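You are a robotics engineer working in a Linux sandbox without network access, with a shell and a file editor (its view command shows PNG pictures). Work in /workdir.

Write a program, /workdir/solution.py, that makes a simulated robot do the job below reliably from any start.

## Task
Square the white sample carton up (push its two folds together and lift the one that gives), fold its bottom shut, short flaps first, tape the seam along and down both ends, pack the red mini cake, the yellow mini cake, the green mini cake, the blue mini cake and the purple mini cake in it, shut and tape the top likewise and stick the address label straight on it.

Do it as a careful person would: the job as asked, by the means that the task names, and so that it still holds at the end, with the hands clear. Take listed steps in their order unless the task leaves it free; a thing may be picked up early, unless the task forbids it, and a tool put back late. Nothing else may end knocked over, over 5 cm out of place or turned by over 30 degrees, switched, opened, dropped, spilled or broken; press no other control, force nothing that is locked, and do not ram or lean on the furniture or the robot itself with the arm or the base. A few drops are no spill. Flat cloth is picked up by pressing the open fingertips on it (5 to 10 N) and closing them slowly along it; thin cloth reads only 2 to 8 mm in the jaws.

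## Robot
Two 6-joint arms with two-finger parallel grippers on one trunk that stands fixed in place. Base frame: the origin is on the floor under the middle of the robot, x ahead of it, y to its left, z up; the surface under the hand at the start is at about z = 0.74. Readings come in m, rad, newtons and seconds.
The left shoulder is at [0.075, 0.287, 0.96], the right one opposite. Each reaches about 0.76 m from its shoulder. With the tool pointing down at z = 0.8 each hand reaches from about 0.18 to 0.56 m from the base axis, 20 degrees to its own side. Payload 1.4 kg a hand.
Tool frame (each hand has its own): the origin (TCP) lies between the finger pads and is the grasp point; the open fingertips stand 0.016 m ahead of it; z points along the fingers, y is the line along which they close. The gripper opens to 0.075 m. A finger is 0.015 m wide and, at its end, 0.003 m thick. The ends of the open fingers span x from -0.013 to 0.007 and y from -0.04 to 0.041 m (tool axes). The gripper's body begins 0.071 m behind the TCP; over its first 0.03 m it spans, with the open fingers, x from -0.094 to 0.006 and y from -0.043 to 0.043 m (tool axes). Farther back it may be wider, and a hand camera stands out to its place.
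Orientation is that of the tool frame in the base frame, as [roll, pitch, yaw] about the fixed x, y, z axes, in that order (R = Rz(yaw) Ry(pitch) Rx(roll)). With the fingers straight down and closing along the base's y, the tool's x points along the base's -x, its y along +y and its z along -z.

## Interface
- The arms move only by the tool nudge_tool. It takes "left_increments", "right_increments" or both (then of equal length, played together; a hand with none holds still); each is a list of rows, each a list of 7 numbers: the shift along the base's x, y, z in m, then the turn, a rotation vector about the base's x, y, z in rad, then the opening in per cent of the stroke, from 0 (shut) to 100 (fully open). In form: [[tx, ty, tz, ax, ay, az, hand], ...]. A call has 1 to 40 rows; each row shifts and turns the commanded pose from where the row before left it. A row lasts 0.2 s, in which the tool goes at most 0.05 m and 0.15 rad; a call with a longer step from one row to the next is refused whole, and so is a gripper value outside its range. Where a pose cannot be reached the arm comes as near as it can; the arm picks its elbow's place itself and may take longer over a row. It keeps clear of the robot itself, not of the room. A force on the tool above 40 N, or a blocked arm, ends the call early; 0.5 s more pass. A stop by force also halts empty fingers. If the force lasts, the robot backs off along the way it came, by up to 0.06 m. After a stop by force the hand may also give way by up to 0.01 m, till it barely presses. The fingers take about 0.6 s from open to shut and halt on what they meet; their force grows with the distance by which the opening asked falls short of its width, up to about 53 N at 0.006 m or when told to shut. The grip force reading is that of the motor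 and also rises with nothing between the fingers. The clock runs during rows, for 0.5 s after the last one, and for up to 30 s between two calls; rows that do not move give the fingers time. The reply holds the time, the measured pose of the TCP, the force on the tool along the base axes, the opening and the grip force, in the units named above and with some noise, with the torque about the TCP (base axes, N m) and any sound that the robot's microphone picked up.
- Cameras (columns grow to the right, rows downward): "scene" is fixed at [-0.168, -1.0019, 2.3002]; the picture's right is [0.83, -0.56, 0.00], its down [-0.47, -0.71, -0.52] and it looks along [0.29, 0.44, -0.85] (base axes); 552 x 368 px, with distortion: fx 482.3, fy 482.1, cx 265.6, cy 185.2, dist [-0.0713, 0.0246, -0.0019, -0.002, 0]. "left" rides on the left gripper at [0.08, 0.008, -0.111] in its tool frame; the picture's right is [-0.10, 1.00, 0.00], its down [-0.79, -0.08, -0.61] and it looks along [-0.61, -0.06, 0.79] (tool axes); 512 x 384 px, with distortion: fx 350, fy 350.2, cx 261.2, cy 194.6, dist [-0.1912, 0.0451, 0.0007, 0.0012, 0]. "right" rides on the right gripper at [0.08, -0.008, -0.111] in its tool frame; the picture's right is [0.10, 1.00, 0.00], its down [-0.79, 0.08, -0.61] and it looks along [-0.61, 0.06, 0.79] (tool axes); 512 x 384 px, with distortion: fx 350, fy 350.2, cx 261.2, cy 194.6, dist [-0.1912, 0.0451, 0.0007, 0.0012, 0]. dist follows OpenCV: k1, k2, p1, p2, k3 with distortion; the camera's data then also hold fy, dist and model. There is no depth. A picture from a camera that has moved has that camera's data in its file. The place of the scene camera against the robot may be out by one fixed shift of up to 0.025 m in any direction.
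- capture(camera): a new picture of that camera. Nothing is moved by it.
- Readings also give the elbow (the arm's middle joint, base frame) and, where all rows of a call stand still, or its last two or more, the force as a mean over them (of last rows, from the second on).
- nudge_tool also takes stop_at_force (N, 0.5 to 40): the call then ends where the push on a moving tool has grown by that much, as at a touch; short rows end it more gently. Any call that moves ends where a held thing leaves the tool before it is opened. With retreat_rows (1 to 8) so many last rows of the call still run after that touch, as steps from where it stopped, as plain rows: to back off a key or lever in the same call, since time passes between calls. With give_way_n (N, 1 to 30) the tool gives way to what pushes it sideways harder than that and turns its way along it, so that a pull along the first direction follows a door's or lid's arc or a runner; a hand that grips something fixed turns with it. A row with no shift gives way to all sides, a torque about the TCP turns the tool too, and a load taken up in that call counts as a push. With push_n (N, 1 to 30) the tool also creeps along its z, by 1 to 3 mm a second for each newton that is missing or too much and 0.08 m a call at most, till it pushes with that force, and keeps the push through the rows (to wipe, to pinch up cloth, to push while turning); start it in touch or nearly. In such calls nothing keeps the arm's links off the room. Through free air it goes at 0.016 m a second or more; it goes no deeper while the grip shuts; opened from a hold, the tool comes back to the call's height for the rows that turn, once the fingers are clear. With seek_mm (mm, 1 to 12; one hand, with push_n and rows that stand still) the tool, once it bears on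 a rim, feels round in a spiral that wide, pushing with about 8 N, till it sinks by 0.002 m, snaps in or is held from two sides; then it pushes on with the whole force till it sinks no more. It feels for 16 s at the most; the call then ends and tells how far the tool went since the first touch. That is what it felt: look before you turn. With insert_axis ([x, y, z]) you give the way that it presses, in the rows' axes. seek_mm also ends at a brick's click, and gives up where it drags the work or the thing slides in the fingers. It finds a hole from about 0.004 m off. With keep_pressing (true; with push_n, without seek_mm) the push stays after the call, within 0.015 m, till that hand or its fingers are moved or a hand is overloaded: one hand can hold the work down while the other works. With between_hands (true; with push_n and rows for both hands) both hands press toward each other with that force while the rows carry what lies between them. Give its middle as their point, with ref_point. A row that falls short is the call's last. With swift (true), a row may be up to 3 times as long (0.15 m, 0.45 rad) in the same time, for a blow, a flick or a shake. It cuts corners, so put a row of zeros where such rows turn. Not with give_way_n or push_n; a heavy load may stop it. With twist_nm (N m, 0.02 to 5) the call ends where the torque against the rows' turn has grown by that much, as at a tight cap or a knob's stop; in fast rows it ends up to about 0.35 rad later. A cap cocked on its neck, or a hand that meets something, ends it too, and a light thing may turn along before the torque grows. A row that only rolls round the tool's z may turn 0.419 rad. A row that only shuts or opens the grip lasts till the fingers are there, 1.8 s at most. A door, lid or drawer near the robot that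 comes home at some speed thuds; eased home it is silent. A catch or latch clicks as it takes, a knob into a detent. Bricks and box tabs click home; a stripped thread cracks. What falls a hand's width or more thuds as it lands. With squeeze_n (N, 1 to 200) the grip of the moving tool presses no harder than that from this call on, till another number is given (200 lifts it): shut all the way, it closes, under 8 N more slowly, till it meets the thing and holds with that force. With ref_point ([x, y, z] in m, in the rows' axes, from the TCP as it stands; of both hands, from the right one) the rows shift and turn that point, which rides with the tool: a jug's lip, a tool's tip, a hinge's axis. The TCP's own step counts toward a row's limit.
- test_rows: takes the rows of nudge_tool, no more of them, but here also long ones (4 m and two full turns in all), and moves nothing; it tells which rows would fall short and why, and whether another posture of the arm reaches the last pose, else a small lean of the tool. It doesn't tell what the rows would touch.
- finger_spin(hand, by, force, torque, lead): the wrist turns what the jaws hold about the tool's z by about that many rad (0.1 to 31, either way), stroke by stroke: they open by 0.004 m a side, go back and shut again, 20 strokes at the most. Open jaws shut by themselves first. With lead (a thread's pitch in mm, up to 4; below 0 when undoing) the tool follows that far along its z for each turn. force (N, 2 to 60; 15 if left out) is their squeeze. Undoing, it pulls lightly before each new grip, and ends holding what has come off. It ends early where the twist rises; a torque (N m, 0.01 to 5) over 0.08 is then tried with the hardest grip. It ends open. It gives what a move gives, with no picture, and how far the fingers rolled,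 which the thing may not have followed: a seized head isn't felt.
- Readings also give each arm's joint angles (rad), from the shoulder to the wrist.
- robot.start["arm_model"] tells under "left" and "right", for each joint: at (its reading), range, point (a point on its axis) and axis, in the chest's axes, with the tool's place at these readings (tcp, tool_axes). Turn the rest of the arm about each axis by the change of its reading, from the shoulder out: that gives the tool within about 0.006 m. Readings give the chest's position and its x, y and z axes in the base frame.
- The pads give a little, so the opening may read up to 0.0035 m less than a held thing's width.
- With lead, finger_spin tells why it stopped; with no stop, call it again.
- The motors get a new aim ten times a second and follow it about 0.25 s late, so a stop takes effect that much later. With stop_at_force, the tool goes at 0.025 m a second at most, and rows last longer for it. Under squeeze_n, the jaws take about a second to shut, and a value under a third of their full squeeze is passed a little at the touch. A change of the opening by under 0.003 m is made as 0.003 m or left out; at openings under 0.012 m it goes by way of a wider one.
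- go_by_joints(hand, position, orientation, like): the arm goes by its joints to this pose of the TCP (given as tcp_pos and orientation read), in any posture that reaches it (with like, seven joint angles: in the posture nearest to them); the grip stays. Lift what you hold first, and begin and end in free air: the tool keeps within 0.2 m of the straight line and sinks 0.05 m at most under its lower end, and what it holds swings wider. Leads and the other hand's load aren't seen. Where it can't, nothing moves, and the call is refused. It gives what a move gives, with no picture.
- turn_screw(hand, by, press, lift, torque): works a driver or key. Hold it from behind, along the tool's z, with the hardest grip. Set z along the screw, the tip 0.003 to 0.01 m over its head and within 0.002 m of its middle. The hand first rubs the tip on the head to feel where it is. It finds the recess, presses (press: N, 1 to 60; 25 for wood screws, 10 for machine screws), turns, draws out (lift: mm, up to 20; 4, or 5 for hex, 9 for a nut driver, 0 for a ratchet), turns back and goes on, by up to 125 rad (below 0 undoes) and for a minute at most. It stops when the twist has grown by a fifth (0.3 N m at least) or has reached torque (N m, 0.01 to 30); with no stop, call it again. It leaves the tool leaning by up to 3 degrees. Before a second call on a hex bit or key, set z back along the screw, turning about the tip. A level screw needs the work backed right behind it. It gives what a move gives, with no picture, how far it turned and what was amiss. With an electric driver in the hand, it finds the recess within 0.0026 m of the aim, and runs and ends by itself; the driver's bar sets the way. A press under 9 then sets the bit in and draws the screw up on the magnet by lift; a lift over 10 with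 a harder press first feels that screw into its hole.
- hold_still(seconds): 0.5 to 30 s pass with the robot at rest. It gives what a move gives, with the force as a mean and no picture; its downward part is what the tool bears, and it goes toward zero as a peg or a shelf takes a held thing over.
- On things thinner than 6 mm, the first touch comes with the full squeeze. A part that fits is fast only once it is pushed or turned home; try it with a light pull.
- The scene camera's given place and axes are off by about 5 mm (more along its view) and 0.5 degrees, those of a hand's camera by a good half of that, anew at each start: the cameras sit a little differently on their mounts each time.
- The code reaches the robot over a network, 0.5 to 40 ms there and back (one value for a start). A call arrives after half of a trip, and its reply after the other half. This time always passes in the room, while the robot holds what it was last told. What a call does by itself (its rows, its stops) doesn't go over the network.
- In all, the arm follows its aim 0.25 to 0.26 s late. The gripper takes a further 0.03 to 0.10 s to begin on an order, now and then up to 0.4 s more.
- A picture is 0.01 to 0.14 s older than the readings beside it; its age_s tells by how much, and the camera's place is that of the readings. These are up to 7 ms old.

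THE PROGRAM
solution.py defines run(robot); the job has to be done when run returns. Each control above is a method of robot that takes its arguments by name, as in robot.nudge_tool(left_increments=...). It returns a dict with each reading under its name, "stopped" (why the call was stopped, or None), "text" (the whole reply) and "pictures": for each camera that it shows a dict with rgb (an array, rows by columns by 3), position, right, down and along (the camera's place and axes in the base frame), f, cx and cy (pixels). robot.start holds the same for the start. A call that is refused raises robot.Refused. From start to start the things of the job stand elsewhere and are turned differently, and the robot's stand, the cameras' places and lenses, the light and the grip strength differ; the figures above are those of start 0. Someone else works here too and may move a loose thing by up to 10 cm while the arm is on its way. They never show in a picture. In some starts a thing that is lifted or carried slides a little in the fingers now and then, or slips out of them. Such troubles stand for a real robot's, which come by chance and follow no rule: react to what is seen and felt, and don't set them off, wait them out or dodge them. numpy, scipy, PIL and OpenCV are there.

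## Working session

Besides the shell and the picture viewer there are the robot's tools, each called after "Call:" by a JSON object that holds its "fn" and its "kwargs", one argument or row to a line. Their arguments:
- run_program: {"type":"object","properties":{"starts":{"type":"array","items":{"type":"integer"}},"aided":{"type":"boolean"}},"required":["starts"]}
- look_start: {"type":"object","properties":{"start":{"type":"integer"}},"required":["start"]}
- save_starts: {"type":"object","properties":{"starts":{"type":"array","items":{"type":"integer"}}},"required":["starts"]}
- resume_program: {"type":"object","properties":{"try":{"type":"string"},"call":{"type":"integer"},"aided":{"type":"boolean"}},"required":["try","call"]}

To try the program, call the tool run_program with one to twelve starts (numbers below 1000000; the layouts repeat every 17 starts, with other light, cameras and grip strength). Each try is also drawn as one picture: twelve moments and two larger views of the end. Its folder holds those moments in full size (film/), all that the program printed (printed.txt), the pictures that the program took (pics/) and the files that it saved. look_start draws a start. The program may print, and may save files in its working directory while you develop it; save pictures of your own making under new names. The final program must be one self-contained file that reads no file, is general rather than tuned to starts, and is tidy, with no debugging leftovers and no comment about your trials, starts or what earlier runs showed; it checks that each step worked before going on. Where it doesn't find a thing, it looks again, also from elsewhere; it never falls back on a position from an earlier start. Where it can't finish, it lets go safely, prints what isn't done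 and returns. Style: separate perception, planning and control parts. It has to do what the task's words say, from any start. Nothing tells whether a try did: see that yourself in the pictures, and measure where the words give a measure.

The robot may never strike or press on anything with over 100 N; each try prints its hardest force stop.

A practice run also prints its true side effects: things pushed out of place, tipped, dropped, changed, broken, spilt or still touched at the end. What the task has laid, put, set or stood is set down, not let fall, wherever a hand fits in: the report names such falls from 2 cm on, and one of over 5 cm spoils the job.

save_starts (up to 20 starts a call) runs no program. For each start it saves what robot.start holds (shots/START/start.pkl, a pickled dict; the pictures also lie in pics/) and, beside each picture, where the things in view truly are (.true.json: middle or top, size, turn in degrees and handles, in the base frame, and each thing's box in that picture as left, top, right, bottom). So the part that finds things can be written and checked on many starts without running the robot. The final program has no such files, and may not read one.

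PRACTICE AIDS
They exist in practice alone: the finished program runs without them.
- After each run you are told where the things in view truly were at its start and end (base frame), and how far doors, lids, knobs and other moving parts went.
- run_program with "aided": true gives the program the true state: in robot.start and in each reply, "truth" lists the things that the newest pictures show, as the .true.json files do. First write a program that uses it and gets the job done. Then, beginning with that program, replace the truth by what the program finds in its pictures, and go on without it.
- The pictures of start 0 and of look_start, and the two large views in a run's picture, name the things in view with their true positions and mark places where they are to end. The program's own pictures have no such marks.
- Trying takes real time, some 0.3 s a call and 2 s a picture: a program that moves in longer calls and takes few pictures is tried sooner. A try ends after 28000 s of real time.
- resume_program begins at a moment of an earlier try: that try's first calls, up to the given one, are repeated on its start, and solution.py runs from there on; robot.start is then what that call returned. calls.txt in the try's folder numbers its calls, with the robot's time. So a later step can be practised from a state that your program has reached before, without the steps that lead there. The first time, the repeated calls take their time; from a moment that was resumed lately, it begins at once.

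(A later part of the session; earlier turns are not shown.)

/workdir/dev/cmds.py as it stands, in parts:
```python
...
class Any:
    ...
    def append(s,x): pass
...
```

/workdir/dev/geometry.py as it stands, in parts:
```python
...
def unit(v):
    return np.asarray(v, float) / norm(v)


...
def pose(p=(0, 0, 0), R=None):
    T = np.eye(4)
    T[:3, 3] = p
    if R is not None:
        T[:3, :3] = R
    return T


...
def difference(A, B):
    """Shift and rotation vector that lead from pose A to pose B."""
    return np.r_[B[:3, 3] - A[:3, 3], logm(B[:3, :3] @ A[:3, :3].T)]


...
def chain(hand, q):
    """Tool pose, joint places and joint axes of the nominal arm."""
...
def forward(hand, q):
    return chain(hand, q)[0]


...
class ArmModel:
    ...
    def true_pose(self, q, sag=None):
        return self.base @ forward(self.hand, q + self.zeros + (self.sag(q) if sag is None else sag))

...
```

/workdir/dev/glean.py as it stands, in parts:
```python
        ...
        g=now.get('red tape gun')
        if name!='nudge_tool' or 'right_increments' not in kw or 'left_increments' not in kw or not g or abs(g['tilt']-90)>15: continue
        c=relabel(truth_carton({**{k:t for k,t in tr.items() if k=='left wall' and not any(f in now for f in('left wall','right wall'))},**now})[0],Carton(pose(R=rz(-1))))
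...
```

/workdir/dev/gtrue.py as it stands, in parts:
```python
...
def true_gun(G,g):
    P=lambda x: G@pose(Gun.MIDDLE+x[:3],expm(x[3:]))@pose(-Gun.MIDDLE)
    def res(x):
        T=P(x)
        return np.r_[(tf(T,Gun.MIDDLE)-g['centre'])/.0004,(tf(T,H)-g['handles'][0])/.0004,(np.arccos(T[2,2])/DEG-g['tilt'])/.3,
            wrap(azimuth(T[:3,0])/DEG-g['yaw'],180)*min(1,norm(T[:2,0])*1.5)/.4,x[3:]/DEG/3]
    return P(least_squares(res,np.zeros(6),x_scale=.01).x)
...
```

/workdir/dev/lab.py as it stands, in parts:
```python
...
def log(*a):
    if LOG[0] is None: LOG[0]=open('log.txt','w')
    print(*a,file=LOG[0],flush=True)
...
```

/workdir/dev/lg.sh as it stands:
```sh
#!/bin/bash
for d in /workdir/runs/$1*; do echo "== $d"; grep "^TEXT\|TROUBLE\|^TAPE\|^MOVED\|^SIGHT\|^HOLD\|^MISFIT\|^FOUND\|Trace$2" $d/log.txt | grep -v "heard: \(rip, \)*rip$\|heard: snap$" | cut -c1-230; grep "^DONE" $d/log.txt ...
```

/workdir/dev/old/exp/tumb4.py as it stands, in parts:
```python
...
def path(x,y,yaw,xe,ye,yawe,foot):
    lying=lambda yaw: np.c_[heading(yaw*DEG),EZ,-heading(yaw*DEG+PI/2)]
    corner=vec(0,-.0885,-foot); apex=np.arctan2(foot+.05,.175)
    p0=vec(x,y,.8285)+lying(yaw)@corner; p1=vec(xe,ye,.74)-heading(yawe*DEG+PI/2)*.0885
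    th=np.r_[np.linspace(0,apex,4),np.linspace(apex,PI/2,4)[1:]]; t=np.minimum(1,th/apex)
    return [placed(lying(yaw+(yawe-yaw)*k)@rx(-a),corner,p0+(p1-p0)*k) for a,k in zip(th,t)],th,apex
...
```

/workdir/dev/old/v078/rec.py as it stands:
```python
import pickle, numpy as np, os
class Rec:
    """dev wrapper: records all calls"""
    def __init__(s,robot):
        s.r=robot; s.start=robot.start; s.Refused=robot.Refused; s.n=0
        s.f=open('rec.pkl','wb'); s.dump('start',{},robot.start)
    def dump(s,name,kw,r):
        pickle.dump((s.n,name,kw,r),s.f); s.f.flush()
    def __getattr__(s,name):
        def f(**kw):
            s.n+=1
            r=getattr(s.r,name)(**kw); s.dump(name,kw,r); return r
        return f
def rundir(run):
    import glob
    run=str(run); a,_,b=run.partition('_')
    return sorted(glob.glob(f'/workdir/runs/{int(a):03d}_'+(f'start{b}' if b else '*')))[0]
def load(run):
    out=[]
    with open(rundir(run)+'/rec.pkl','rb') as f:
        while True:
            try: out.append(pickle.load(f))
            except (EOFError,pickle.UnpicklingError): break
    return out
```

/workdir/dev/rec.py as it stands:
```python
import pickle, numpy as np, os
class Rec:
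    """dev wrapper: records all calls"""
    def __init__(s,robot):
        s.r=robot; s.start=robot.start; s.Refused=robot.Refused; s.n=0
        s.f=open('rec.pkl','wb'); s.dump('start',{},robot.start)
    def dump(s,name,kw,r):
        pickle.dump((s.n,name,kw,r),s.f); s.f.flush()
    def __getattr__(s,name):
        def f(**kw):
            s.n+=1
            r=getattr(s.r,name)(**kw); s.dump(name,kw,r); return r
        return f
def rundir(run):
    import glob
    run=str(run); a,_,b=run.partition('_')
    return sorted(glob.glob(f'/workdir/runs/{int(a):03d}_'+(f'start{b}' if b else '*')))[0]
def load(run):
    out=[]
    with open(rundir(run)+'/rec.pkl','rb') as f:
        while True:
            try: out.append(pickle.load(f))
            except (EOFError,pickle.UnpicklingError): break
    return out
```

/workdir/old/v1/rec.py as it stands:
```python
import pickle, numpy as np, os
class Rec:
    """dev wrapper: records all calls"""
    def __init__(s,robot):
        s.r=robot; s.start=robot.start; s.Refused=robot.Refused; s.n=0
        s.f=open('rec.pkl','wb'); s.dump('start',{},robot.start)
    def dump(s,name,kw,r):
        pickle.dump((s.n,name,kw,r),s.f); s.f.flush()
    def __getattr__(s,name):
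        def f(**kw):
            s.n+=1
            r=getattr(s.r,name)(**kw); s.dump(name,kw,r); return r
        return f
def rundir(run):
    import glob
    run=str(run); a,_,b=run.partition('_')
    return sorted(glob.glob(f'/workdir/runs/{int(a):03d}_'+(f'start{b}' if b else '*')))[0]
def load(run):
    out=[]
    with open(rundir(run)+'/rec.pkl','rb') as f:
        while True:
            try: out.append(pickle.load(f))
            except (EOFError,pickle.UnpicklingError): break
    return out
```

```bash
cd /workdir/dev; export OMP_NUM_THREADS=1 OPENBLAS_NUM_THREADS=1; cat > /tmp/a1.py <<'E'
from drive import *
from rec import load, rundir
from gtrue import true_gun
print(ELBOW_STRAIGHT)
for run,calls in (('88_318',range(299,335)),('88_323',(245,253,257,594))):
    d=pickle.load(open(sorted(glob.glob(rundir(run)+'/ck_*.pkl'))[-1],'rb')); m=d['arms']['model']['right']; m.load=(Gun.MASS,tf(inv(TAPING_GRIP),Gun.CENTRE))
    print(m.errors[:6]/DEG,m.errors[6:9],m.errors[9:12]/DEG)
    for n,name,kw,r in load(run):
        if n in calls and name!='capture':
            g=[t for t in r['truth'] if t['name']=='red tape gun']
            q=np.delete(r['right_joint angles'],2); G=m.true_pose(q)@inv(TAPING_GRIP)
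            R=pose(r['right_tcp_pos'],Rotation.from_euler('xyz',r['right_orientation']).as_matrix())
            if g:
                D=difference(np.eye(4),inv(G)@true_gun(G,g[0])); 
                print(run,n,q,'read-fk',(difference(forward('right',q),R)*1000).round(),'err',(D[:3]*1000).round(),(D[3:]/DEG).round(1),'c',(tf(inv(G),g[0]['centre'])-Gun.MIDDLE).round(3)*1000,'h',(tf(inv(G),g[0]['handles'][0])-vec(-.2352,.032,0)).round(3)*1000, r['chest position'] if n%8==0 else '')
E
./py /tmp/a1.py
```

```text
0.2401710078601731
[-0.073 -0.595  0.152 -4.482 -1.846  4.07 ] [-0.013 -0.003 -0.004] [-0.026 -0.688 -0.225]
88_318 299 [-1.07   1.223  0.661  1.346  1.396  1.613] read-fk [-0. -0.  0. -1. -1.  1.] err [-11.  -0.   4.] [ 0.3  0.1 -1.3] c [-10.   3.   4.] h [-10.   5.   4.] 
88_318 300 [-0.504  0.86   0.41   0.677  0.414 -0.068] read-fk [ 0.  0. -1.  2.  2. -0.] err [ 3. -3. -6.] [-0.3 -0.5 -1.7] c [ 5.  2. -7.] h [ 5.  5. -8.] 
88_318 301 [-0.504  0.862  0.417  0.677  0.415 -0.068] read-fk [-0.  0.  0.  1.  0.  1.] err [ 2. -2. -6.] [-0.4 -0.3 -1.3] c [ 3.  1. -7.] h [ 3.  3. -8.] 
88_318 302 [-0.504  0.862  0.417  0.677  0.415 -0.068] read-fk [-0.  0.  0.  1.  0.  1.] err [ 2. -2. -6.] [-0.4 -0.3 -1.3] c [ 3.  1. -7.] h [ 3.  3. -8.] 
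88_318 304 [-0.504  0.862  0.417  0.677  0.415 -0.068] read-fk [-0.  0.  0.  1.  0.  1.] err [ 2. -2. -6.] [-0.4 -0.3 -1.3] c [ 3.  1. -7.] h [ 3.  3. -8.] [0.0002, 0.0, 0.96]
88_318 305 [-0.504  0.862  0.417  0.677  0.415 -0.068] read-fk [-0.  0.  0.  1.  0.  1.] err [ 2. -2. -6.] [-0.4 -0.3 -1.3] c [ 3.  1. -7.] h [ 3.  3. -8.] 
88_318 306 [-0.504  0.862  0.417  0.677  0.415 -0.068] read-fk [-0.  0.  0.  1.  0.  1.] err [ 2. -2. -6.] [-0.4 -0.3 -1.3] c [ 3.  1. -7.] h [ 3.  3. -8.] 
88_318 307 [-0.504  0.862  0.417  0.677  0.415 -0.068] read-fk [-0.  0.  0.  1.  0.  1.] err [ 2. -2. -6.] [-0.4 -0.3 -1.3] c [ 3.  1. -7.] h [ 3.  3. -8.] 
88_318 308 [-0.489  0.757  0.925  0.553  0.463 -0.267] read-fk [-0. -0. -0.  1.  0.  1.] err [-2. -5. 11.] [-0.5  0.1 -1.1] c [-1. -2. 10.] h [-1. -1. 11.] 
88_318 309 [-0.489  0.757  0.925  0.553  0.463 -0.267] read-fk [-0. -0. -0.  1.  0.  1.] err [-2. -5. 11.] [-0.5  0.1 -1.1] c [-1. -2. 10.] h [-1. -1. 11.] 
88_318 310 [-0.497  0.757  0.97   0.536  0.436 -0.218] read-fk [-0. -0. -1.  0.  1.  1.] err [-1. -4. 12.] [-1.  -0.3 -1. ] c [-0. -2. 10.] h [-0. -0. 10.] 
88_318 311 [-0.492  0.731  1.089  0.466  0.436 -0.209] read-fk [ 0. -0. -0. -1. -1.  0.] err [-1. -3. 11.] [ 0.7  0.2 -1. ] c [-0. -0. 12.] h [-1.  1. 12.] 
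88_318 312 [-0.487  0.712  1.114  0.45   0.429 -0.171] read-fk [-0.  0. -0.  1.  0.  0.] err [-2.  2. 13.] [ 0.8 -0.  -0.3] c [-2.  2. 13.] h [-1.  3. 13.] [-0.0, 0.0, 0.96]
88_318 313 [-0.483  0.7    1.065  0.497  0.431 -0.168] read-fk [ 0.  0.  1. -1. -1. -0.] err [-2.  2. 13.] [ 1.1 -0.1  0.1] c [-2.  2. 13.] h [-2.  2. 13.] 
88_318 314 [-0.483  0.703  0.974  0.578  0.431 -0.166] read-fk [-0. -0. -1. -0. -0.  0.] err [-1.  4. 12.] [ 1.2 -0.1  0.2] c [-1.  3. 13.] h [-1.  3. 13.] 
88_318 315 [-0.463  0.616  1.068  0.527  0.468 -0.215] read-fk [-0.  0.  0.  1.  1.  1.] err [-2. -1. 10.] [ 0.8  0.2 -0.5] c [-2.  0. 12.] h [-2.  1. 12.] 
88_318 316 [-0.447  0.555  1.04   0.599  0.503 -0.283] read-fk [ 0. -0. -1.  0. -1.  1.] err [-2.  0. 11.] [-0.4  0.1 -0.4] c [-1.  1. 11.] h [-1.  2. 11.] 
88_318 317 [-0.401  0.389  1.257  0.517  0.564 -0.307] read-fk [ 0.  0.  0. -0. -0. -0.] err [-3. -1. 10.] [-0.3  0.  -0.6] c [-2.  1. 10.] h [-2.  2. 10.] 
88_318 318 [-0.368  0.3    1.37   0.463  0.613 -0.358] read-fk [ 0. -0.  0. -1. -1. -1.] err [-3.  1. 11.] [-1.3  0.  -0.3] c [-3.  1. 10.] h [-2.  2. 11.] 
88_318 319 [-0.337  0.227  1.47   0.431  0.681 -0.403] read-fk [ 0.  0.  0. -0. -1.  0.] err [-4. -0. 11.] [-0.5 -0.1 -0.6] c [-3.  1. 10.] h [-3.  3. 10.] 
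88_318 320 [-0.229  0.045  1.686  0.319  0.806 -0.421] read-fk [-0.  0. -1.  0.  1.  0.] err [-4.  2.  7.] [ 1.3  0.2 -0.1] c [-4.  1.  9.] h [-3.  2.  8.] [-0.0001, 0.0002, 0.96]
88_318 321 [-0.084 -0.154  1.888  0.262  0.955 -0.433] read-fk [ 0. -0. -0. -0.  1. -0.] err [-5.  2.  7.] [-1.1  0.4 -0.3] c [-5.  3.  8.] h [-4.  4.  8.] 
88_318 322 [-0.084 -0.155  1.888  0.262  0.955 -0.433] read-fk [-0. -0. -1.  1.  1. -0.] err [-4.  2.  7.] [-1.1  0.4 -0.3] c [-4.  3.  7.] h [-4.  4.  8.] 
88_318 323 [-0.084 -0.155  1.888  0.264  0.955 -0.431] read-fk [-0. -0.  0.  1. -0. -0.] err [-5.  2.  8.] [-1.1  0.5 -0.2] c [-5.  3.  8.] h [-4.  3.  9.] 
88_318 324 [-0.084 -0.155  1.89   0.265  0.955 -0.431] read-fk [-0. -0.  1.  1. -2.  1.] err [-5.  4.  7.] [-0.2  0.4  0.4] c [-6.  3.  8.] h [-6.  3.  8.] 
88_318 325 [ 0.145 -0.325  2.044  0.223  1.19  -0.436] read-fk [ 0.  0.  0. -0. -2.  1.] err [-6.  4.  6.] [-0.1  0.3  0.1] c [-6.  3.  7.] h [-6.  3.  7.] 
88_318 326 [ 0.415 -0.417  2.124  0.202  1.47  -0.44 ] read-fk [-0.  0. -0.  0. -0.  3.] err [-7. -0.  4.] [ 1.1  0.5 -1.1] c [-6.  2.  6.] h [-6.  4.  7.] 
88_318 327 [ 0.742 -0.45   2.203  0.131  1.819 -0.515] read-fk [ 0. -0.  1.  1. -2. -0.] err [-6.  3.  6.] [-0.3  0.1 -0.7] c [-6.  4.  6.] h [-5.  6.  6.] 
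88_318 328 [ 0.976 -0.414  2.262  0.031  2.089 -0.634] read-fk [ 0. -0. -1. -2.  1. -1.] err [-3.  1.  8.] [ 0.1 -0.6 -0.8] c [-3.  3.  7.] h [-3.  4.  5.] [-0.0001, 0.0002, 0.96]
88_318 329 [ 1.073 -0.36   2.281 -0.056  2.213 -0.714] read-fk [-0.  0. -0.  1.  0. -0.] err [-4.  0.  7.] [-0.1 -0.4 -1. ] c [-3.  3.  6.] h [-3.  4.  5.] 
88_318 330 [ 1.244 -0.25   2.281 -0.15   2.388 -0.749] read-fk [-0.  1. -0.  0.  1.  2.] err [-4.  2.  8.] [-0.2 -0.7 -0.5] c [-4.  3.  6.] h [-3.  4.  5.] 
88_318 331 [ 1.286 -0.176  2.334 -0.284  2.456 -0.831] read-fk [-0.  0. -0. -0. -0.  1.] err [-4.  1.  7.] [-0.5 -0.6 -0.5] c [-3.  2.  6.] h [-3.  3.  5.] 
88_318 332 [ 1.283 -0.171  2.379 -0.337  2.457 -0.84 ] read-fk [-0.  0. -0.  1. -0. -0.] err [-4.  1.  7.] [ 0.7 -0.6 -0.5] c [-4.  2.  7.] h [-3.  3.  5.] 
88_318 333 [ 1.328 -0.079  2.393 -0.435  2.539 -0.937] read-fk [ 0. -0.  0. -1. -1. -3.] err [-5. -4.  7.] [-0.2 -0.2 -1.6] c [-4.  0.  7.] h [-4.  3.  6.] 
88_318 334 [ 1.325 -0.026  2.428 -0.529  2.541 -0.948] read-fk [-0.  0.  0.  1.  1.  1.] err [-6. -5.  7.] [-0.4 -0.1 -2. ] c [-4. -0.  6.] h [-4.  3.  6.] 
[ 0.087 -0.134  0.204 -4.485 -1.314  3.05 ] [-0.014 -0.004 -0.003] [-0.338 -0.817  0.266]
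88_323 245 [-0.513  0.836  0.457  0.646  0.41  -0.04 ] read-fk [ 0. -0. -1.  0.  1. -2.] err [ -1.   6. -12.] [ 1.9  3.7 -1.2] c [-0.  8. -1.] h [ 0. 10.  4.] 
88_323 253 [-0.476  0.672  1.049  0.51   0.485 -0.309] read-fk [-0. -0.  0.  0. -0.  1.] err [-5. -1. -4.] [-1.5  3.8 -0.6] c [-4.  0.  4.] h [-4.  1. 11.] 
88_323 257 [-0.476  0.723  1.073  0.463  0.431 -0.145] read-fk [ 0.  0.  0. -0. -0. -2.] err [-4.  5. -3.] [0.1 3.3 0.4] c [-5.  3.  6.] h [-4.  3. 10.] 
88_323 594 [-0.518  0.663  1.     0.447  0.435 -0.143] read-fk [ 0. -0.  0. -0.  0. -1.] err [-6. -3.  4.] [ 0.9  0.7 -1. ] c [-5. -1.  6.] h [-5.  1.  7.] 
```

```bash
cd /workdir/dev; export OMP_NUM_THREADS=1 OPENBLAS_NUM_THREADS=1; cat > /tmp/a2.py <<'E'
from drive import *
from rec import load, rundir
rows=[]
for rd in sorted(glob.glob('/workdir/runs/08[25678]_*')):
    run=os.path.basename(rd).replace('start','')
    cks=sorted(glob.glob(rd+'/ck_*.pkl'))
    if not cks or not os.path.exists(rd+'/rec.pkl'): continue
    sights=[int(l.split()[1]) for l in open(rd+'/log.txt') if l.startswith('SIGHT') and 'False' not in l]
    if not sights: continue
    d=pickle.load(open(cks[-1],'rb')); m=d['arms']['model']['right']; m.load=(Gun.MASS,tf(inv(TAPING_GRIP),Gun.CENTRE))
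    data={}
    for n,name,kw,r in load(run):
        if name=='capture' or not any(s-3<=n<=s+22 for s in sights): continue
        g=[t for t in r.get('truth',[]) if t['name']=='red tape gun']
        if not g: continue
        q=np.delete(r['right_joint angles'],2); G=m.true_pose(q)@inv(TAPING_GRIP)
        e=(tf(inv(G),g[0]['centre'])-Gun.MIDDLE+tf(inv(G),g[0]['handles'][0])-vec(-.2352,.032,0))/2
        T,pl,ax=chain('right',q); rad=unit(pl[3]-pl[1])
        data[n]=(q,G,e,rad,rad@(tf(m.base,pl[3])-pl[3]))
    for s in sights:
        ref=[v for n,v in data.items() if s<n<=s+22 and 1.35<v[0][2]<1.9]
        if not ref: continue
        e0=np.mean([v[2] for v in ref],0)
        for n in (s-1,s+6,s+8):
            if n in data:
                q,G,e,rad,sh=data[n]; rows.append((q[2],sh*1000,1000*rad@G[:3,:3]@(e-e0),run,n))
pickle.dump(rows,open('/tmp/rows.pkl','wb'))
for r in sorted(rows):
    if r[0]<.95: print('%.2f %5.1f %5.1f %s %d'%r)
E
./py /tmp/a2.py
```

```text
0.30  -1.2   0.4 087_304 258
0.30  -1.2   0.3 087_304 251
0.42 -10.3   0.7 088_318 302
0.42   6.2  -2.4 082_150 254
0.42   6.2  -2.0 082_150 247
0.46  -9.8  -0.2 088_323 245
0.46  -9.8  -0.2 088_323 252
0.46   3.6  -1.3 088_316 263
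0.48   4.4  -1.5 082_163 291
0.48   4.4  -1.5 082_163 298
0.49  -1.3  -1.3 088_312 250
0.49  -1.3  -1.3 088_312 257
0.50  -0.0  -0.4 085_257 369
0.50  -3.0  -4.1 087_296 242
0.50  -3.0  -3.7 087_296 235
0.51  -5.0  -1.8 087_298 285
0.51  -2.7  -1.5 088_309 247
0.51  -2.7  -1.2 088_309 254
0.51   6.2  -4.6 088_310 254
0.53  -0.5  -1.2 087_300 310
0.53  -0.5  -0.9 087_300 317
0.53  -0.4  -2.0 085_260 273
0.53  -0.4  -1.8 085_260 280
0.54  -3.7  -1.9 087_297 333
0.55  -9.2  -0.5 088_306 284
0.56  -3.3  -0.9 087_292 257
0.56  -3.3  -0.6 087_292 250
0.57  -5.1  -2.6 088_305 288
0.57  -5.1  -2.6 088_305 295
0.57  -4.7  -2.0 085_256 253
0.57  -4.7  -2.0 085_256 260
0.58  -1.7  -0.9 087_295 284
0.58  -1.7  -0.9 087_295 291
0.59  -4.5  -3.5 085_271 274
0.59   5.0  -0.7 087_302 269
0.59   5.0  -0.4 087_302 262
0.60  -3.4  -2.2 088_307 246
0.61 -10.4   0.7 088_318 385
0.61 -10.4   0.7 088_318 392
0.62   0.0  -0.8 088_308 237
0.62   0.0  -0.8 088_308 244
0.65  -3.7  -1.9 088_307 701
0.65  -3.7  -1.7 088_307 694
0.66 -10.3  -0.1 085_267 297
0.66 -10.3   0.5 085_267 290
0.71  -2.9  -0.9 087_296 639
0.71  -2.9  -0.5 087_296 632
0.79  -5.1  -1.7 085_271 728
0.79  -5.1  -1.4 085_271 735
0.80  -4.6  -0.5 087_298 632
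0.80  -4.6  -0.2 087_298 625
0.80  -5.4  -1.3 088_305 651
0.81   0.7  -0.4 085_257 779
0.81   0.7  -0.1 085_257 786
0.81  -4.9  -4.5 085_271 281
0.82   0.9  -0.1 085_257 838
0.82   0.9   0.1 085_257 831
0.82  -5.0   2.9 085_271 681
0.82  -5.0   3.2 085_271 674
0.83   7.2  -1.5 088_310 626
0.83   7.2  -1.5 088_310 633
0.84  -0.5  -1.0 087_300 668
0.84  -0.5  -1.0 087_300 675
0.84   0.6  -0.2 088_308 606
0.84   6.0  -0.3 082_163 650
0.85  -2.6  -0.0 087_292 614
0.85  -2.6  -0.0 087_292 621
0.87  -0.7  -1.8 085_260 640
0.87  -0.7  -1.4 085_260 633
0.88  -2.2   0.2 088_309 607
0.88  -1.0  -0.0 087_304 588
0.89   6.6  -0.6 082_150 635
0.89   6.6  -0.6 082_150 628
0.92  -3.2   0.6 087_297 691
0.93 -10.7  -5.4 088_318 309
0.93 -10.5  -0.9 088_318 821
0.93 -10.5  -0.9 088_318 828
0.93  -9.5  -1.4 088_306 650
0.93  -9.5  -1.0 088_306 643
0.93   6.4  -0.1 087_302 660
0.93   6.4  -0.1 087_302 667
0.94 -10.8  -1.8 085_267 658
0.95  -1.1   0.2 088_312 612
0.95  -4.9  -3.0 085_256 262
```

```bash
cd /workdir/dev; export OMP_NUM_THREADS=1 OPENBLAS_NUM_THREADS=1; sed -n 125,203p geometry.py; cat > /tmp/a1.py <<'E'
from drive import *
for q in ([-0.504,0.862,0.417,0.677,0.415,-0.068],[-0.489,0.757,0.925,0.553,0.463,-0.267]):
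    T,pl,ax=chain('right',np.array(q)); print(pl,T[:3])
E
./py /tmp/a1.py
```

```text
def placed(R, point, at):
    """The pose with axes R that brings its own `point` to `at`."""
    return pose(np.asarray(at, float) - R @ np.asarray(point, float), R)


def difference(A, B):
    """Shift and rotation vector that lead from pose A to pose B."""
    return np.r_[B[:3, 3] - A[:3, 3], logm(B[:3, :3] @ A[:3, :3].T)]


def moved(T, d):
    return pose(T[:3, 3] + d[:3], expm(d[3:]) @ T[:3, :3])


JOINT_LOW = vec(-2.583, -1.535, 0.035, -1.535, 0.035, -2.059)
JOINT_HIGH = vec(3.019, 2.059, 3.054, 1.535, 3.106, 2.059)
ELBOW_STRAIGHT = np.arctan2(0.06, 0.245)
TOOL_AXES = np.array([[0, 0, 1.0], [0, 1, 0], [-1, 0, 0]])
WRIST_TO_TCP = vec(0.044, 0, 0.1663)
FINGERS_DOWN = np.diag([-1.0, 1, -1])


def arm_base(hand):
    return vec(0.06, 0.3 * SIDE[hand], 0.96)


def chain(hand, q):
    """Tool pose, joint places and joint axes of the nominal arm."""
    s = -SIDE[hand]
    R = rz(s * q[0])
    base = arm_base(hand)
    shoulder, pitch_axis = base + R[:, 0] * 0.02, R[:, 1]
    R = R @ ry(q[1])
    elbow = shoulder + R[:, 2] * 0.264
    R = R @ ry(q[2] - PI / 2)
    knuckle = elbow + R @ vec(0.245, 0, 0.06)
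    R = R @ ry(q[3])
    wrist, yaw_axis = knuckle + R[:, 0] * 0.074, -s * R[:, 2]
    R = R @ rz(-s * (q[4] - PI / 2)) @ rx(s * q[5]) @ TOOL_AXES
    return (pose(wrist + R @ WRIST_TO_TCP, R), np.array([base, shoulder, elbow, knuckle, wrist, wrist]),
            np.array([s * EZ, pitch_axis, pitch_axis, pitch_axis, yaw_axis, s * R[:, 2]]))


def forward(hand, q):
    return chain(hand, q)[0]


def inverse(hand, T):
    """Joint angles (elbow up) for one tool pose or an array of them; beyond reach the elbow's angle turns negative."""
    s, R = -SIDE[hand], T[..., :3, :3]
    w = T[..., :3, 3] - R @ WRIST_TO_TCP - arm_base(hand)
    swing = np.arctan2(w[..., 1], w[..., 0])
    c, n = np.cos(swing)[..., None], np.sin(swing)[..., None]
    ahead, across, up = c * R[..., 0, :] + n * R[..., 1, :], c * R[..., 1, :] - n * R[..., 0, :], R[..., 2, :]
    yaw = np.arcsin(np.clip(across[..., 2], -1, 1))
    pitch = wrap(np.arctan2(-up[..., 2], ahead[..., 2]) - PI / 2) + PI / 2
    roll = np.arctan2(across[..., 0], across[..., 1])
    r, h = np.hypot(w[..., 0], w[..., 1]) - 0.02 - 0.074 * np.cos(pitch), w[..., 2] + 0.074 * np.sin(pitch)
    upper, fore = 0.264, np.hypot(0.245, 0.06)
    cosine = (r * r + h * h - upper ** 2 - fore ** 2) / (2 * upper * fore)
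    bend = np.arccos(np.clip(cosine, -1, 1))
    shoulder = np.arctan2(r, h) - np.arctan2(fore * np.sin(bend), upper + fore * np.cos(bend))
    elbow = bend + ELBOW_STRAIGHT
    return np.stack([s * swing, shoulder, np.where(cosine > 1, 0.9 - cosine, elbow), pitch - shoulder - elbow + PI / 2,
                     PI / 2 - s * yaw, s * roll], -1)


def joint_margin(q):
    """How far (rad) postures are from the joints' ends and from the stretched elbow."""
    return np.minimum(np.minimum(q - JOINT_LOW, JOINT_HIGH - q).min(-1), 0.6 * (q[..., 2] - ELBOW_STRAIGHT - 0.2))


def wrist_reach(postures):
    """How far the wrist lies ahead of the arm's upright axis."""
    upper, fore, hand = np.cumsum(np.atleast_2d(postures)[:, 1:4], 1).T
    return 0.02 + 0.264 * np.sin(upper) + 0.245 * np.sin(fore) - 0.06 * np.cos(fore) + 0.074 * np.sin(hand)


[[ 0.06  -0.3    0.96 ]
 [ 0.078 -0.31   0.96 ]
 [ 0.253 -0.406  1.132]
 [ 0.443 -0.511  1.26 ]
 [ 0.503 -0.545  1.232]
 [ 0.503 -0.545  1.232]] [[-0.291 -0.569  0.769  0.619]
 [ 0.129  0.773  0.621 -0.436]
 [-0.948  0.28  -0.151  1.165]]
[[ 0.06  -0.3    0.96 ]
 [ 0.078 -0.309  0.96 ]
 [ 0.238 -0.395  1.152]
 [ 0.459 -0.512  1.184]
 [ 0.51  -0.539  1.139]
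 [ 0.51  -0.539  1.139]] [[-0.416 -0.541  0.731  0.613]
 [ 0.088  0.776  0.625 -0.432]
 [-0.905  0.324 -0.275  1.053]]
```

```bash
cd /workdir/dev; export OMP_NUM_THREADS=1 OPENBLAS_NUM_THREADS=1; cat > /tmp/a2.py <<'E'
from drive import *
from rec import load, rundir
rows=[]
for rd in sorted(glob.glob('/workdir/runs/08[25678]_*')):
    run=os.path.basename(rd).replace('start','')
    cks=sorted(glob.glob(rd+'/ck_*.pkl'))
    if not cks or not os.path.exists(rd+'/rec.pkl'): continue
    sights=[int(l.split()[1]) for l in open(rd+'/log.txt') if l.startswith('SIGHT') and 'False' not in l]
    if not sights: continue
    d=pickle.load(open(cks[-1],'rb')); m=d['arms']['model']['right']; m.load=(Gun.MASS,tf(inv(TAPING_GRIP),Gun.CENTRE))
    data={}
    for n,name,kw,r in load(run):
        if name=='capture' or not any(s-5<=n<=s+22 for s in sights): continue
        g=[t for t in r.get('truth',[]) if t['name']=='red tape gun']
        if not g: continue
        q=np.delete(r['right_joint angles'],2); G=m.true_pose(q)@inv(TAPING_GRIP)
        e=(tf(inv(G),g[0]['centre'])-Gun.MIDDLE+tf(inv(G),g[0]['handles'][0])-vec(-.2352,.032,0))/2
        data[n]=(q,G,e,'right_increments' in kw)
    for s in sights:
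        w=[n for n,v in data.items() if s<n<=s+22 and v[3]]
        if w and s-1 in data: 
            c=pickle.load(open(rd+'/see_%03d_sight.pkl'%s,'rb'))['things']['carton']
            rows.append((run,s,m.errors,data.get(s-4),data[s-1],data[w[0]],c))
pickle.dump(rows,open('/tmp/rows.pkl','wb'))
for run,s,E,a,b,w,c in sorted(rows,key=lambda r:r[4][0][2]):
    print(run,s,'q3 %.2f q5 %.2f'%(b[0][2],b[0][4]),'zeros',(E[3:6]/DEG).round(1),'lift',a and round(a[2][2]*1000),'sight',round(b[2][2]*1000),'wall',round(w[2][2]*1000),'diff',((w[2]-b[2])*1000).round(),'believed y',round((inv(c.T)@b[1])[1,3]*1000))
E
./py /tmp/a2.py
```

```text
087_304 252 q3 0.30 q5 0.45 zeros [-0.9 -0.9  1.7] lift 1 sight 4 wall 4 diff [ 2. -1. -0.] believed y 8
082_150 248 q3 0.42 q5 0.50 zeros [ 1.6 -0.4 -0.7] lift 0 sight 6 wall 5 diff [-0. -0. -1.] believed y 10
088_318 303 q3 0.42 q5 0.41 zeros [-4.5 -1.8  4.1] lift 4 sight -8 wall 10 diff [-4. -3. 18.] believed y 15
088_323 246 q3 0.46 q5 0.41 zeros [-4.5 -1.3  3.1] lift 2 sight 2 wall 7 diff [-4. -8.  6.] believed y 13
088_316 264 q3 0.46 q5 0.35 zeros [ 4.2  1.5 -0.7] lift 1 sight 1 wall -1 diff [ 0. -2. -3.] believed y 6
082_163 292 q3 0.48 q5 0.36 zeros [ 4.2  1.5 -0.2] lift -1 sight -2 wall -5 diff [ 1. -1. -3.] believed y 5
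088_312 251 q3 0.49 q5 0.48 zeros [-0.1  1.2  2.3] lift 0 sight 1 wall -1 diff [ 0. -2. -1.] believed y 9
085_257 370 q3 0.50 q5 0.45 zeros [0.7 1.8 3.2] lift 1 sight 1 wall 1 diff [ 0. -0. -0.] believed y 4
087_296 236 q3 0.50 q5 0.43 zeros [-1.9 -2.4 -1.7] lift 1 sight 9 wall 9 diff [ 0. -1.  0.] believed y 13
087_293 256 q3 0.50 q5 0.47 zeros [ 2.5 -1.4 -0.8] lift -1 sight -6 wall 12 diff [212. 295.  19.] believed y 2
087_298 286 q3 0.51 q5 0.51 zeros [-1.1 -2.  -0.6] lift 5 sight 6 wall 5 diff [ 0. -3. -1.] believed y 17
088_309 248 q3 0.51 q5 0.53 zeros [-0.5 -0.9  1.1] lift 0 sight 2 wall 2 diff [ 0. -2. -0.] believed y 10
088_310 255 q3 0.51 q5 0.51 zeros [ 2.3 -1.5 -0.5] lift -1 sight -6 wall -7 diff [-2.  2. -1.] believed y 4
087_300 311 q3 0.53 q5 0.35 zeros [-0.7  1.3  2.5] lift 2 sight 4 wall 2 diff [ 1. -1. -2.] believed y 13
085_260 274 q3 0.53 q5 0.43 zeros [-1.1  1.5  2.4] lift 3 sight 9 wall 7 diff [ 1. -1. -2.] believed y 14
087_297 334 q3 0.54 q5 0.39 zeros [-0.9 -2.1 -1.7] lift 1 sight 3 wall 3 diff [ 1. -1. -0.] believed y 12
088_306 285 q3 0.55 q5 0.41 zeros [-4.7 -1.3  3.3] lift 1 sight 1 wall 5 diff [-3. -4.  4.] believed y 11
087_292 251 q3 0.56 q5 0.52 zeros [-0.7 -1.   0.7] lift 0 sight 2 wall 3 diff [ 1. -0.  1.] believed y 8
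085_256 254 q3 0.57 q5 0.46 zeros [-2.1  0.4  0.8] lift 0 sight 3 wall 1 diff [ 1. -2. -2.] believed y 15
088_305 289 q3 0.57 q5 0.41 zeros [-1.9  3.5 -1.1] lift 7 sight 6 wall 5 diff [-1. -2. -1.] believed y 15
087_295 285 q3 0.58 q5 0.46 zeros [-0.1  1.2  2.2] lift -2 sight -2 wall -4 diff [ 2. -1. -2.] believed y 7
085_271 275 q3 0.59 q5 0.41 zeros [-1.9  3.4 -0.9] lift 0 sight -1 wall 1 diff [-0. -1.  1.] believed y 15
087_302 263 q3 0.59 q5 0.39 zeros [ 2.8  0.6 -1.1] lift 1 sight 1 wall 0 diff [ 0. -0. -1.] believed y -3
088_307 247 q3 0.60 q5 0.46 zeros [-2.3  0.4  0.4] lift 1 sight 5 wall 2 diff [ 1. -0. -2.] believed y 14
088_318 386 q3 0.61 q5 0.36 zeros [-4.5 -1.8  4.1] lift 4 sight -1 wall 11 diff [-1. -1. 12.] believed y 22
088_308 238 q3 0.62 q5 0.44 zeros [0.8 1.9 2.9] lift 2 sight 0 wall 0 diff [-0. -1. -0.] believed y 16
088_307 695 q3 0.65 q5 0.39 zeros [-2.3  0.4  0.4] lift 0 sight 4 wall 2 diff [ 1. -0. -3.] believed y -3
085_267 291 q3 0.66 q5 0.49 zeros [-4.6 -1.9  4.2] lift 2 sight -2 wall 6 diff [-2. -1.  9.] believed y 14
087_296 633 q3 0.71 q5 0.44 zeros [-1.9 -2.4 -1.7] lift 1 sight 9 wall 7 diff [ 1. -3. -2.] believed y 0
085_271 729 q3 0.79 q5 0.35 zeros [-1.9  3.4 -0.9] lift -2 sight -1 wall -3 diff [-1. -2. -2.] believed y -6
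087_298 626 q3 0.80 q5 0.44 zeros [-1.1 -2.  -0.6] lift 2 sight 2 wall 2 diff [ 1. -1. -0.] believed y -1
088_305 652 q3 0.80 q5 0.34 zeros [-1.9  3.5 -1.1] lift 0 sight 1 wall 0 diff [ 0. -0. -1.] believed y 0
085_257 780 q3 0.81 q5 0.37 zeros [0.7 1.8 3.2] lift -1 sight -2 wall -2 diff [-0. -2. -1.] believed y 0
085_257 832 q3 0.82 q5 0.38 zeros [0.7 1.8 3.2] lift 2 sight 1 wall -1 diff [-0. -3. -2.] believed y -1
085_271 675 q3 0.82 q5 0.33 zeros [-1.9  3.4 -0.9] lift 7 sight 7 wall 7 diff [ 6. -1. -0.] believed y -5
088_310 627 q3 0.83 q5 0.44 zeros [ 2.3 -1.5 -0.5] lift 1 sight -6 wall -9 diff [ 1. -1. -2.] believed y 0
087_300 669 q3 0.84 q5 0.38 zeros [-0.7  1.3  2.5] lift 0 sight 1 wall -1 diff [-0. -1. -2.] believed y -1
088_308 607 q3 0.84 q5 0.37 zeros [0.8 1.9 2.9] lift 2 sight 1 wall -1 diff [-0. -3. -2.] believed y 3
082_163 651 q3 0.84 q5 0.37 zeros [ 4.2  1.5 -0.2] lift 1 sight -3 wall -6 diff [ 1. -2. -3.] believed y 0
087_292 615 q3 0.85 q5 0.41 zeros [-0.7 -1.   0.7] lift 0 sight 3 wall 1 diff [ 2. -2. -1.] believed y 2
085_260 634 q3 0.87 q5 0.36 zeros [-1.1  1.5  2.4] lift 3 sight 8 wall 7 diff [-1. -0. -1.] believed y -2
087_304 589 q3 0.88 q5 0.41 zeros [-0.9 -0.9  1.7] lift 4 sight 9 wall 8 diff [ 1. -2. -1.] believed y 2
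088_309 608 q3 0.88 q5 0.42 zeros [-0.5 -0.9  1.1] lift -1 sight 1 wall -1 diff [-0. -3. -3.] believed y -1
082_150 629 q3 0.89 q5 0.40 zeros [ 1.6 -0.4 -0.7] lift -1 sight 5 wall 3 diff [ 1. -0. -2.] believed y -2
087_297 692 q3 0.92 q5 0.43 zeros [-0.9 -2.1 -1.7] lift 4 sight 6 wall 5 diff [ 1. -3. -1.] believed y 1
088_318 822 q3 0.93 q5 0.45 zeros [-4.5 -1.8  4.1] lift 1 sight 8 wall 8 diff [ 0. -2. -0.] believed y 2
088_306 644 q3 0.93 q5 0.44 zeros [-4.7 -1.3  3.3] lift 7 sight 9 wall 9 diff [-1.  1. -0.] believed y -2
087_302 661 q3 0.93 q5 0.37 zeros [ 2.8  0.6 -1.1] lift 1 sight 2 wall -1 diff [ 1. -2. -3.] believed y -1
085_267 659 q3 0.94 q5 0.45 zeros [-4.6 -1.9  4.2] lift 0 sight 5 wall 3 diff [-1. -1. -2.] believed y -2
088_312 613 q3 0.95 q5 0.38 zeros [-0.1  1.2  2.3] lift 0 sight 0 wall -3 diff [ 1. -2. -2.] believed y 0
088_316 626 q3 0.96 q5 0.38 zeros [ 4.2  1.5 -0.7] lift 1 sight -1 wall -3 diff [ 1. -1. -3.] believed y -1
085_256 659 q3 0.99 q5 0.43 zeros [-2.1  0.4  0.8] lift 2 sight 5 wall 4 diff [-1. -2. -1.] believed y 2
088_323 595 q3 1.00 q5 0.43 zeros [-4.5 -1.3  3.1] lift 1 sight 7 wall 6 diff [-1.  2. -1.] believed y 0
```

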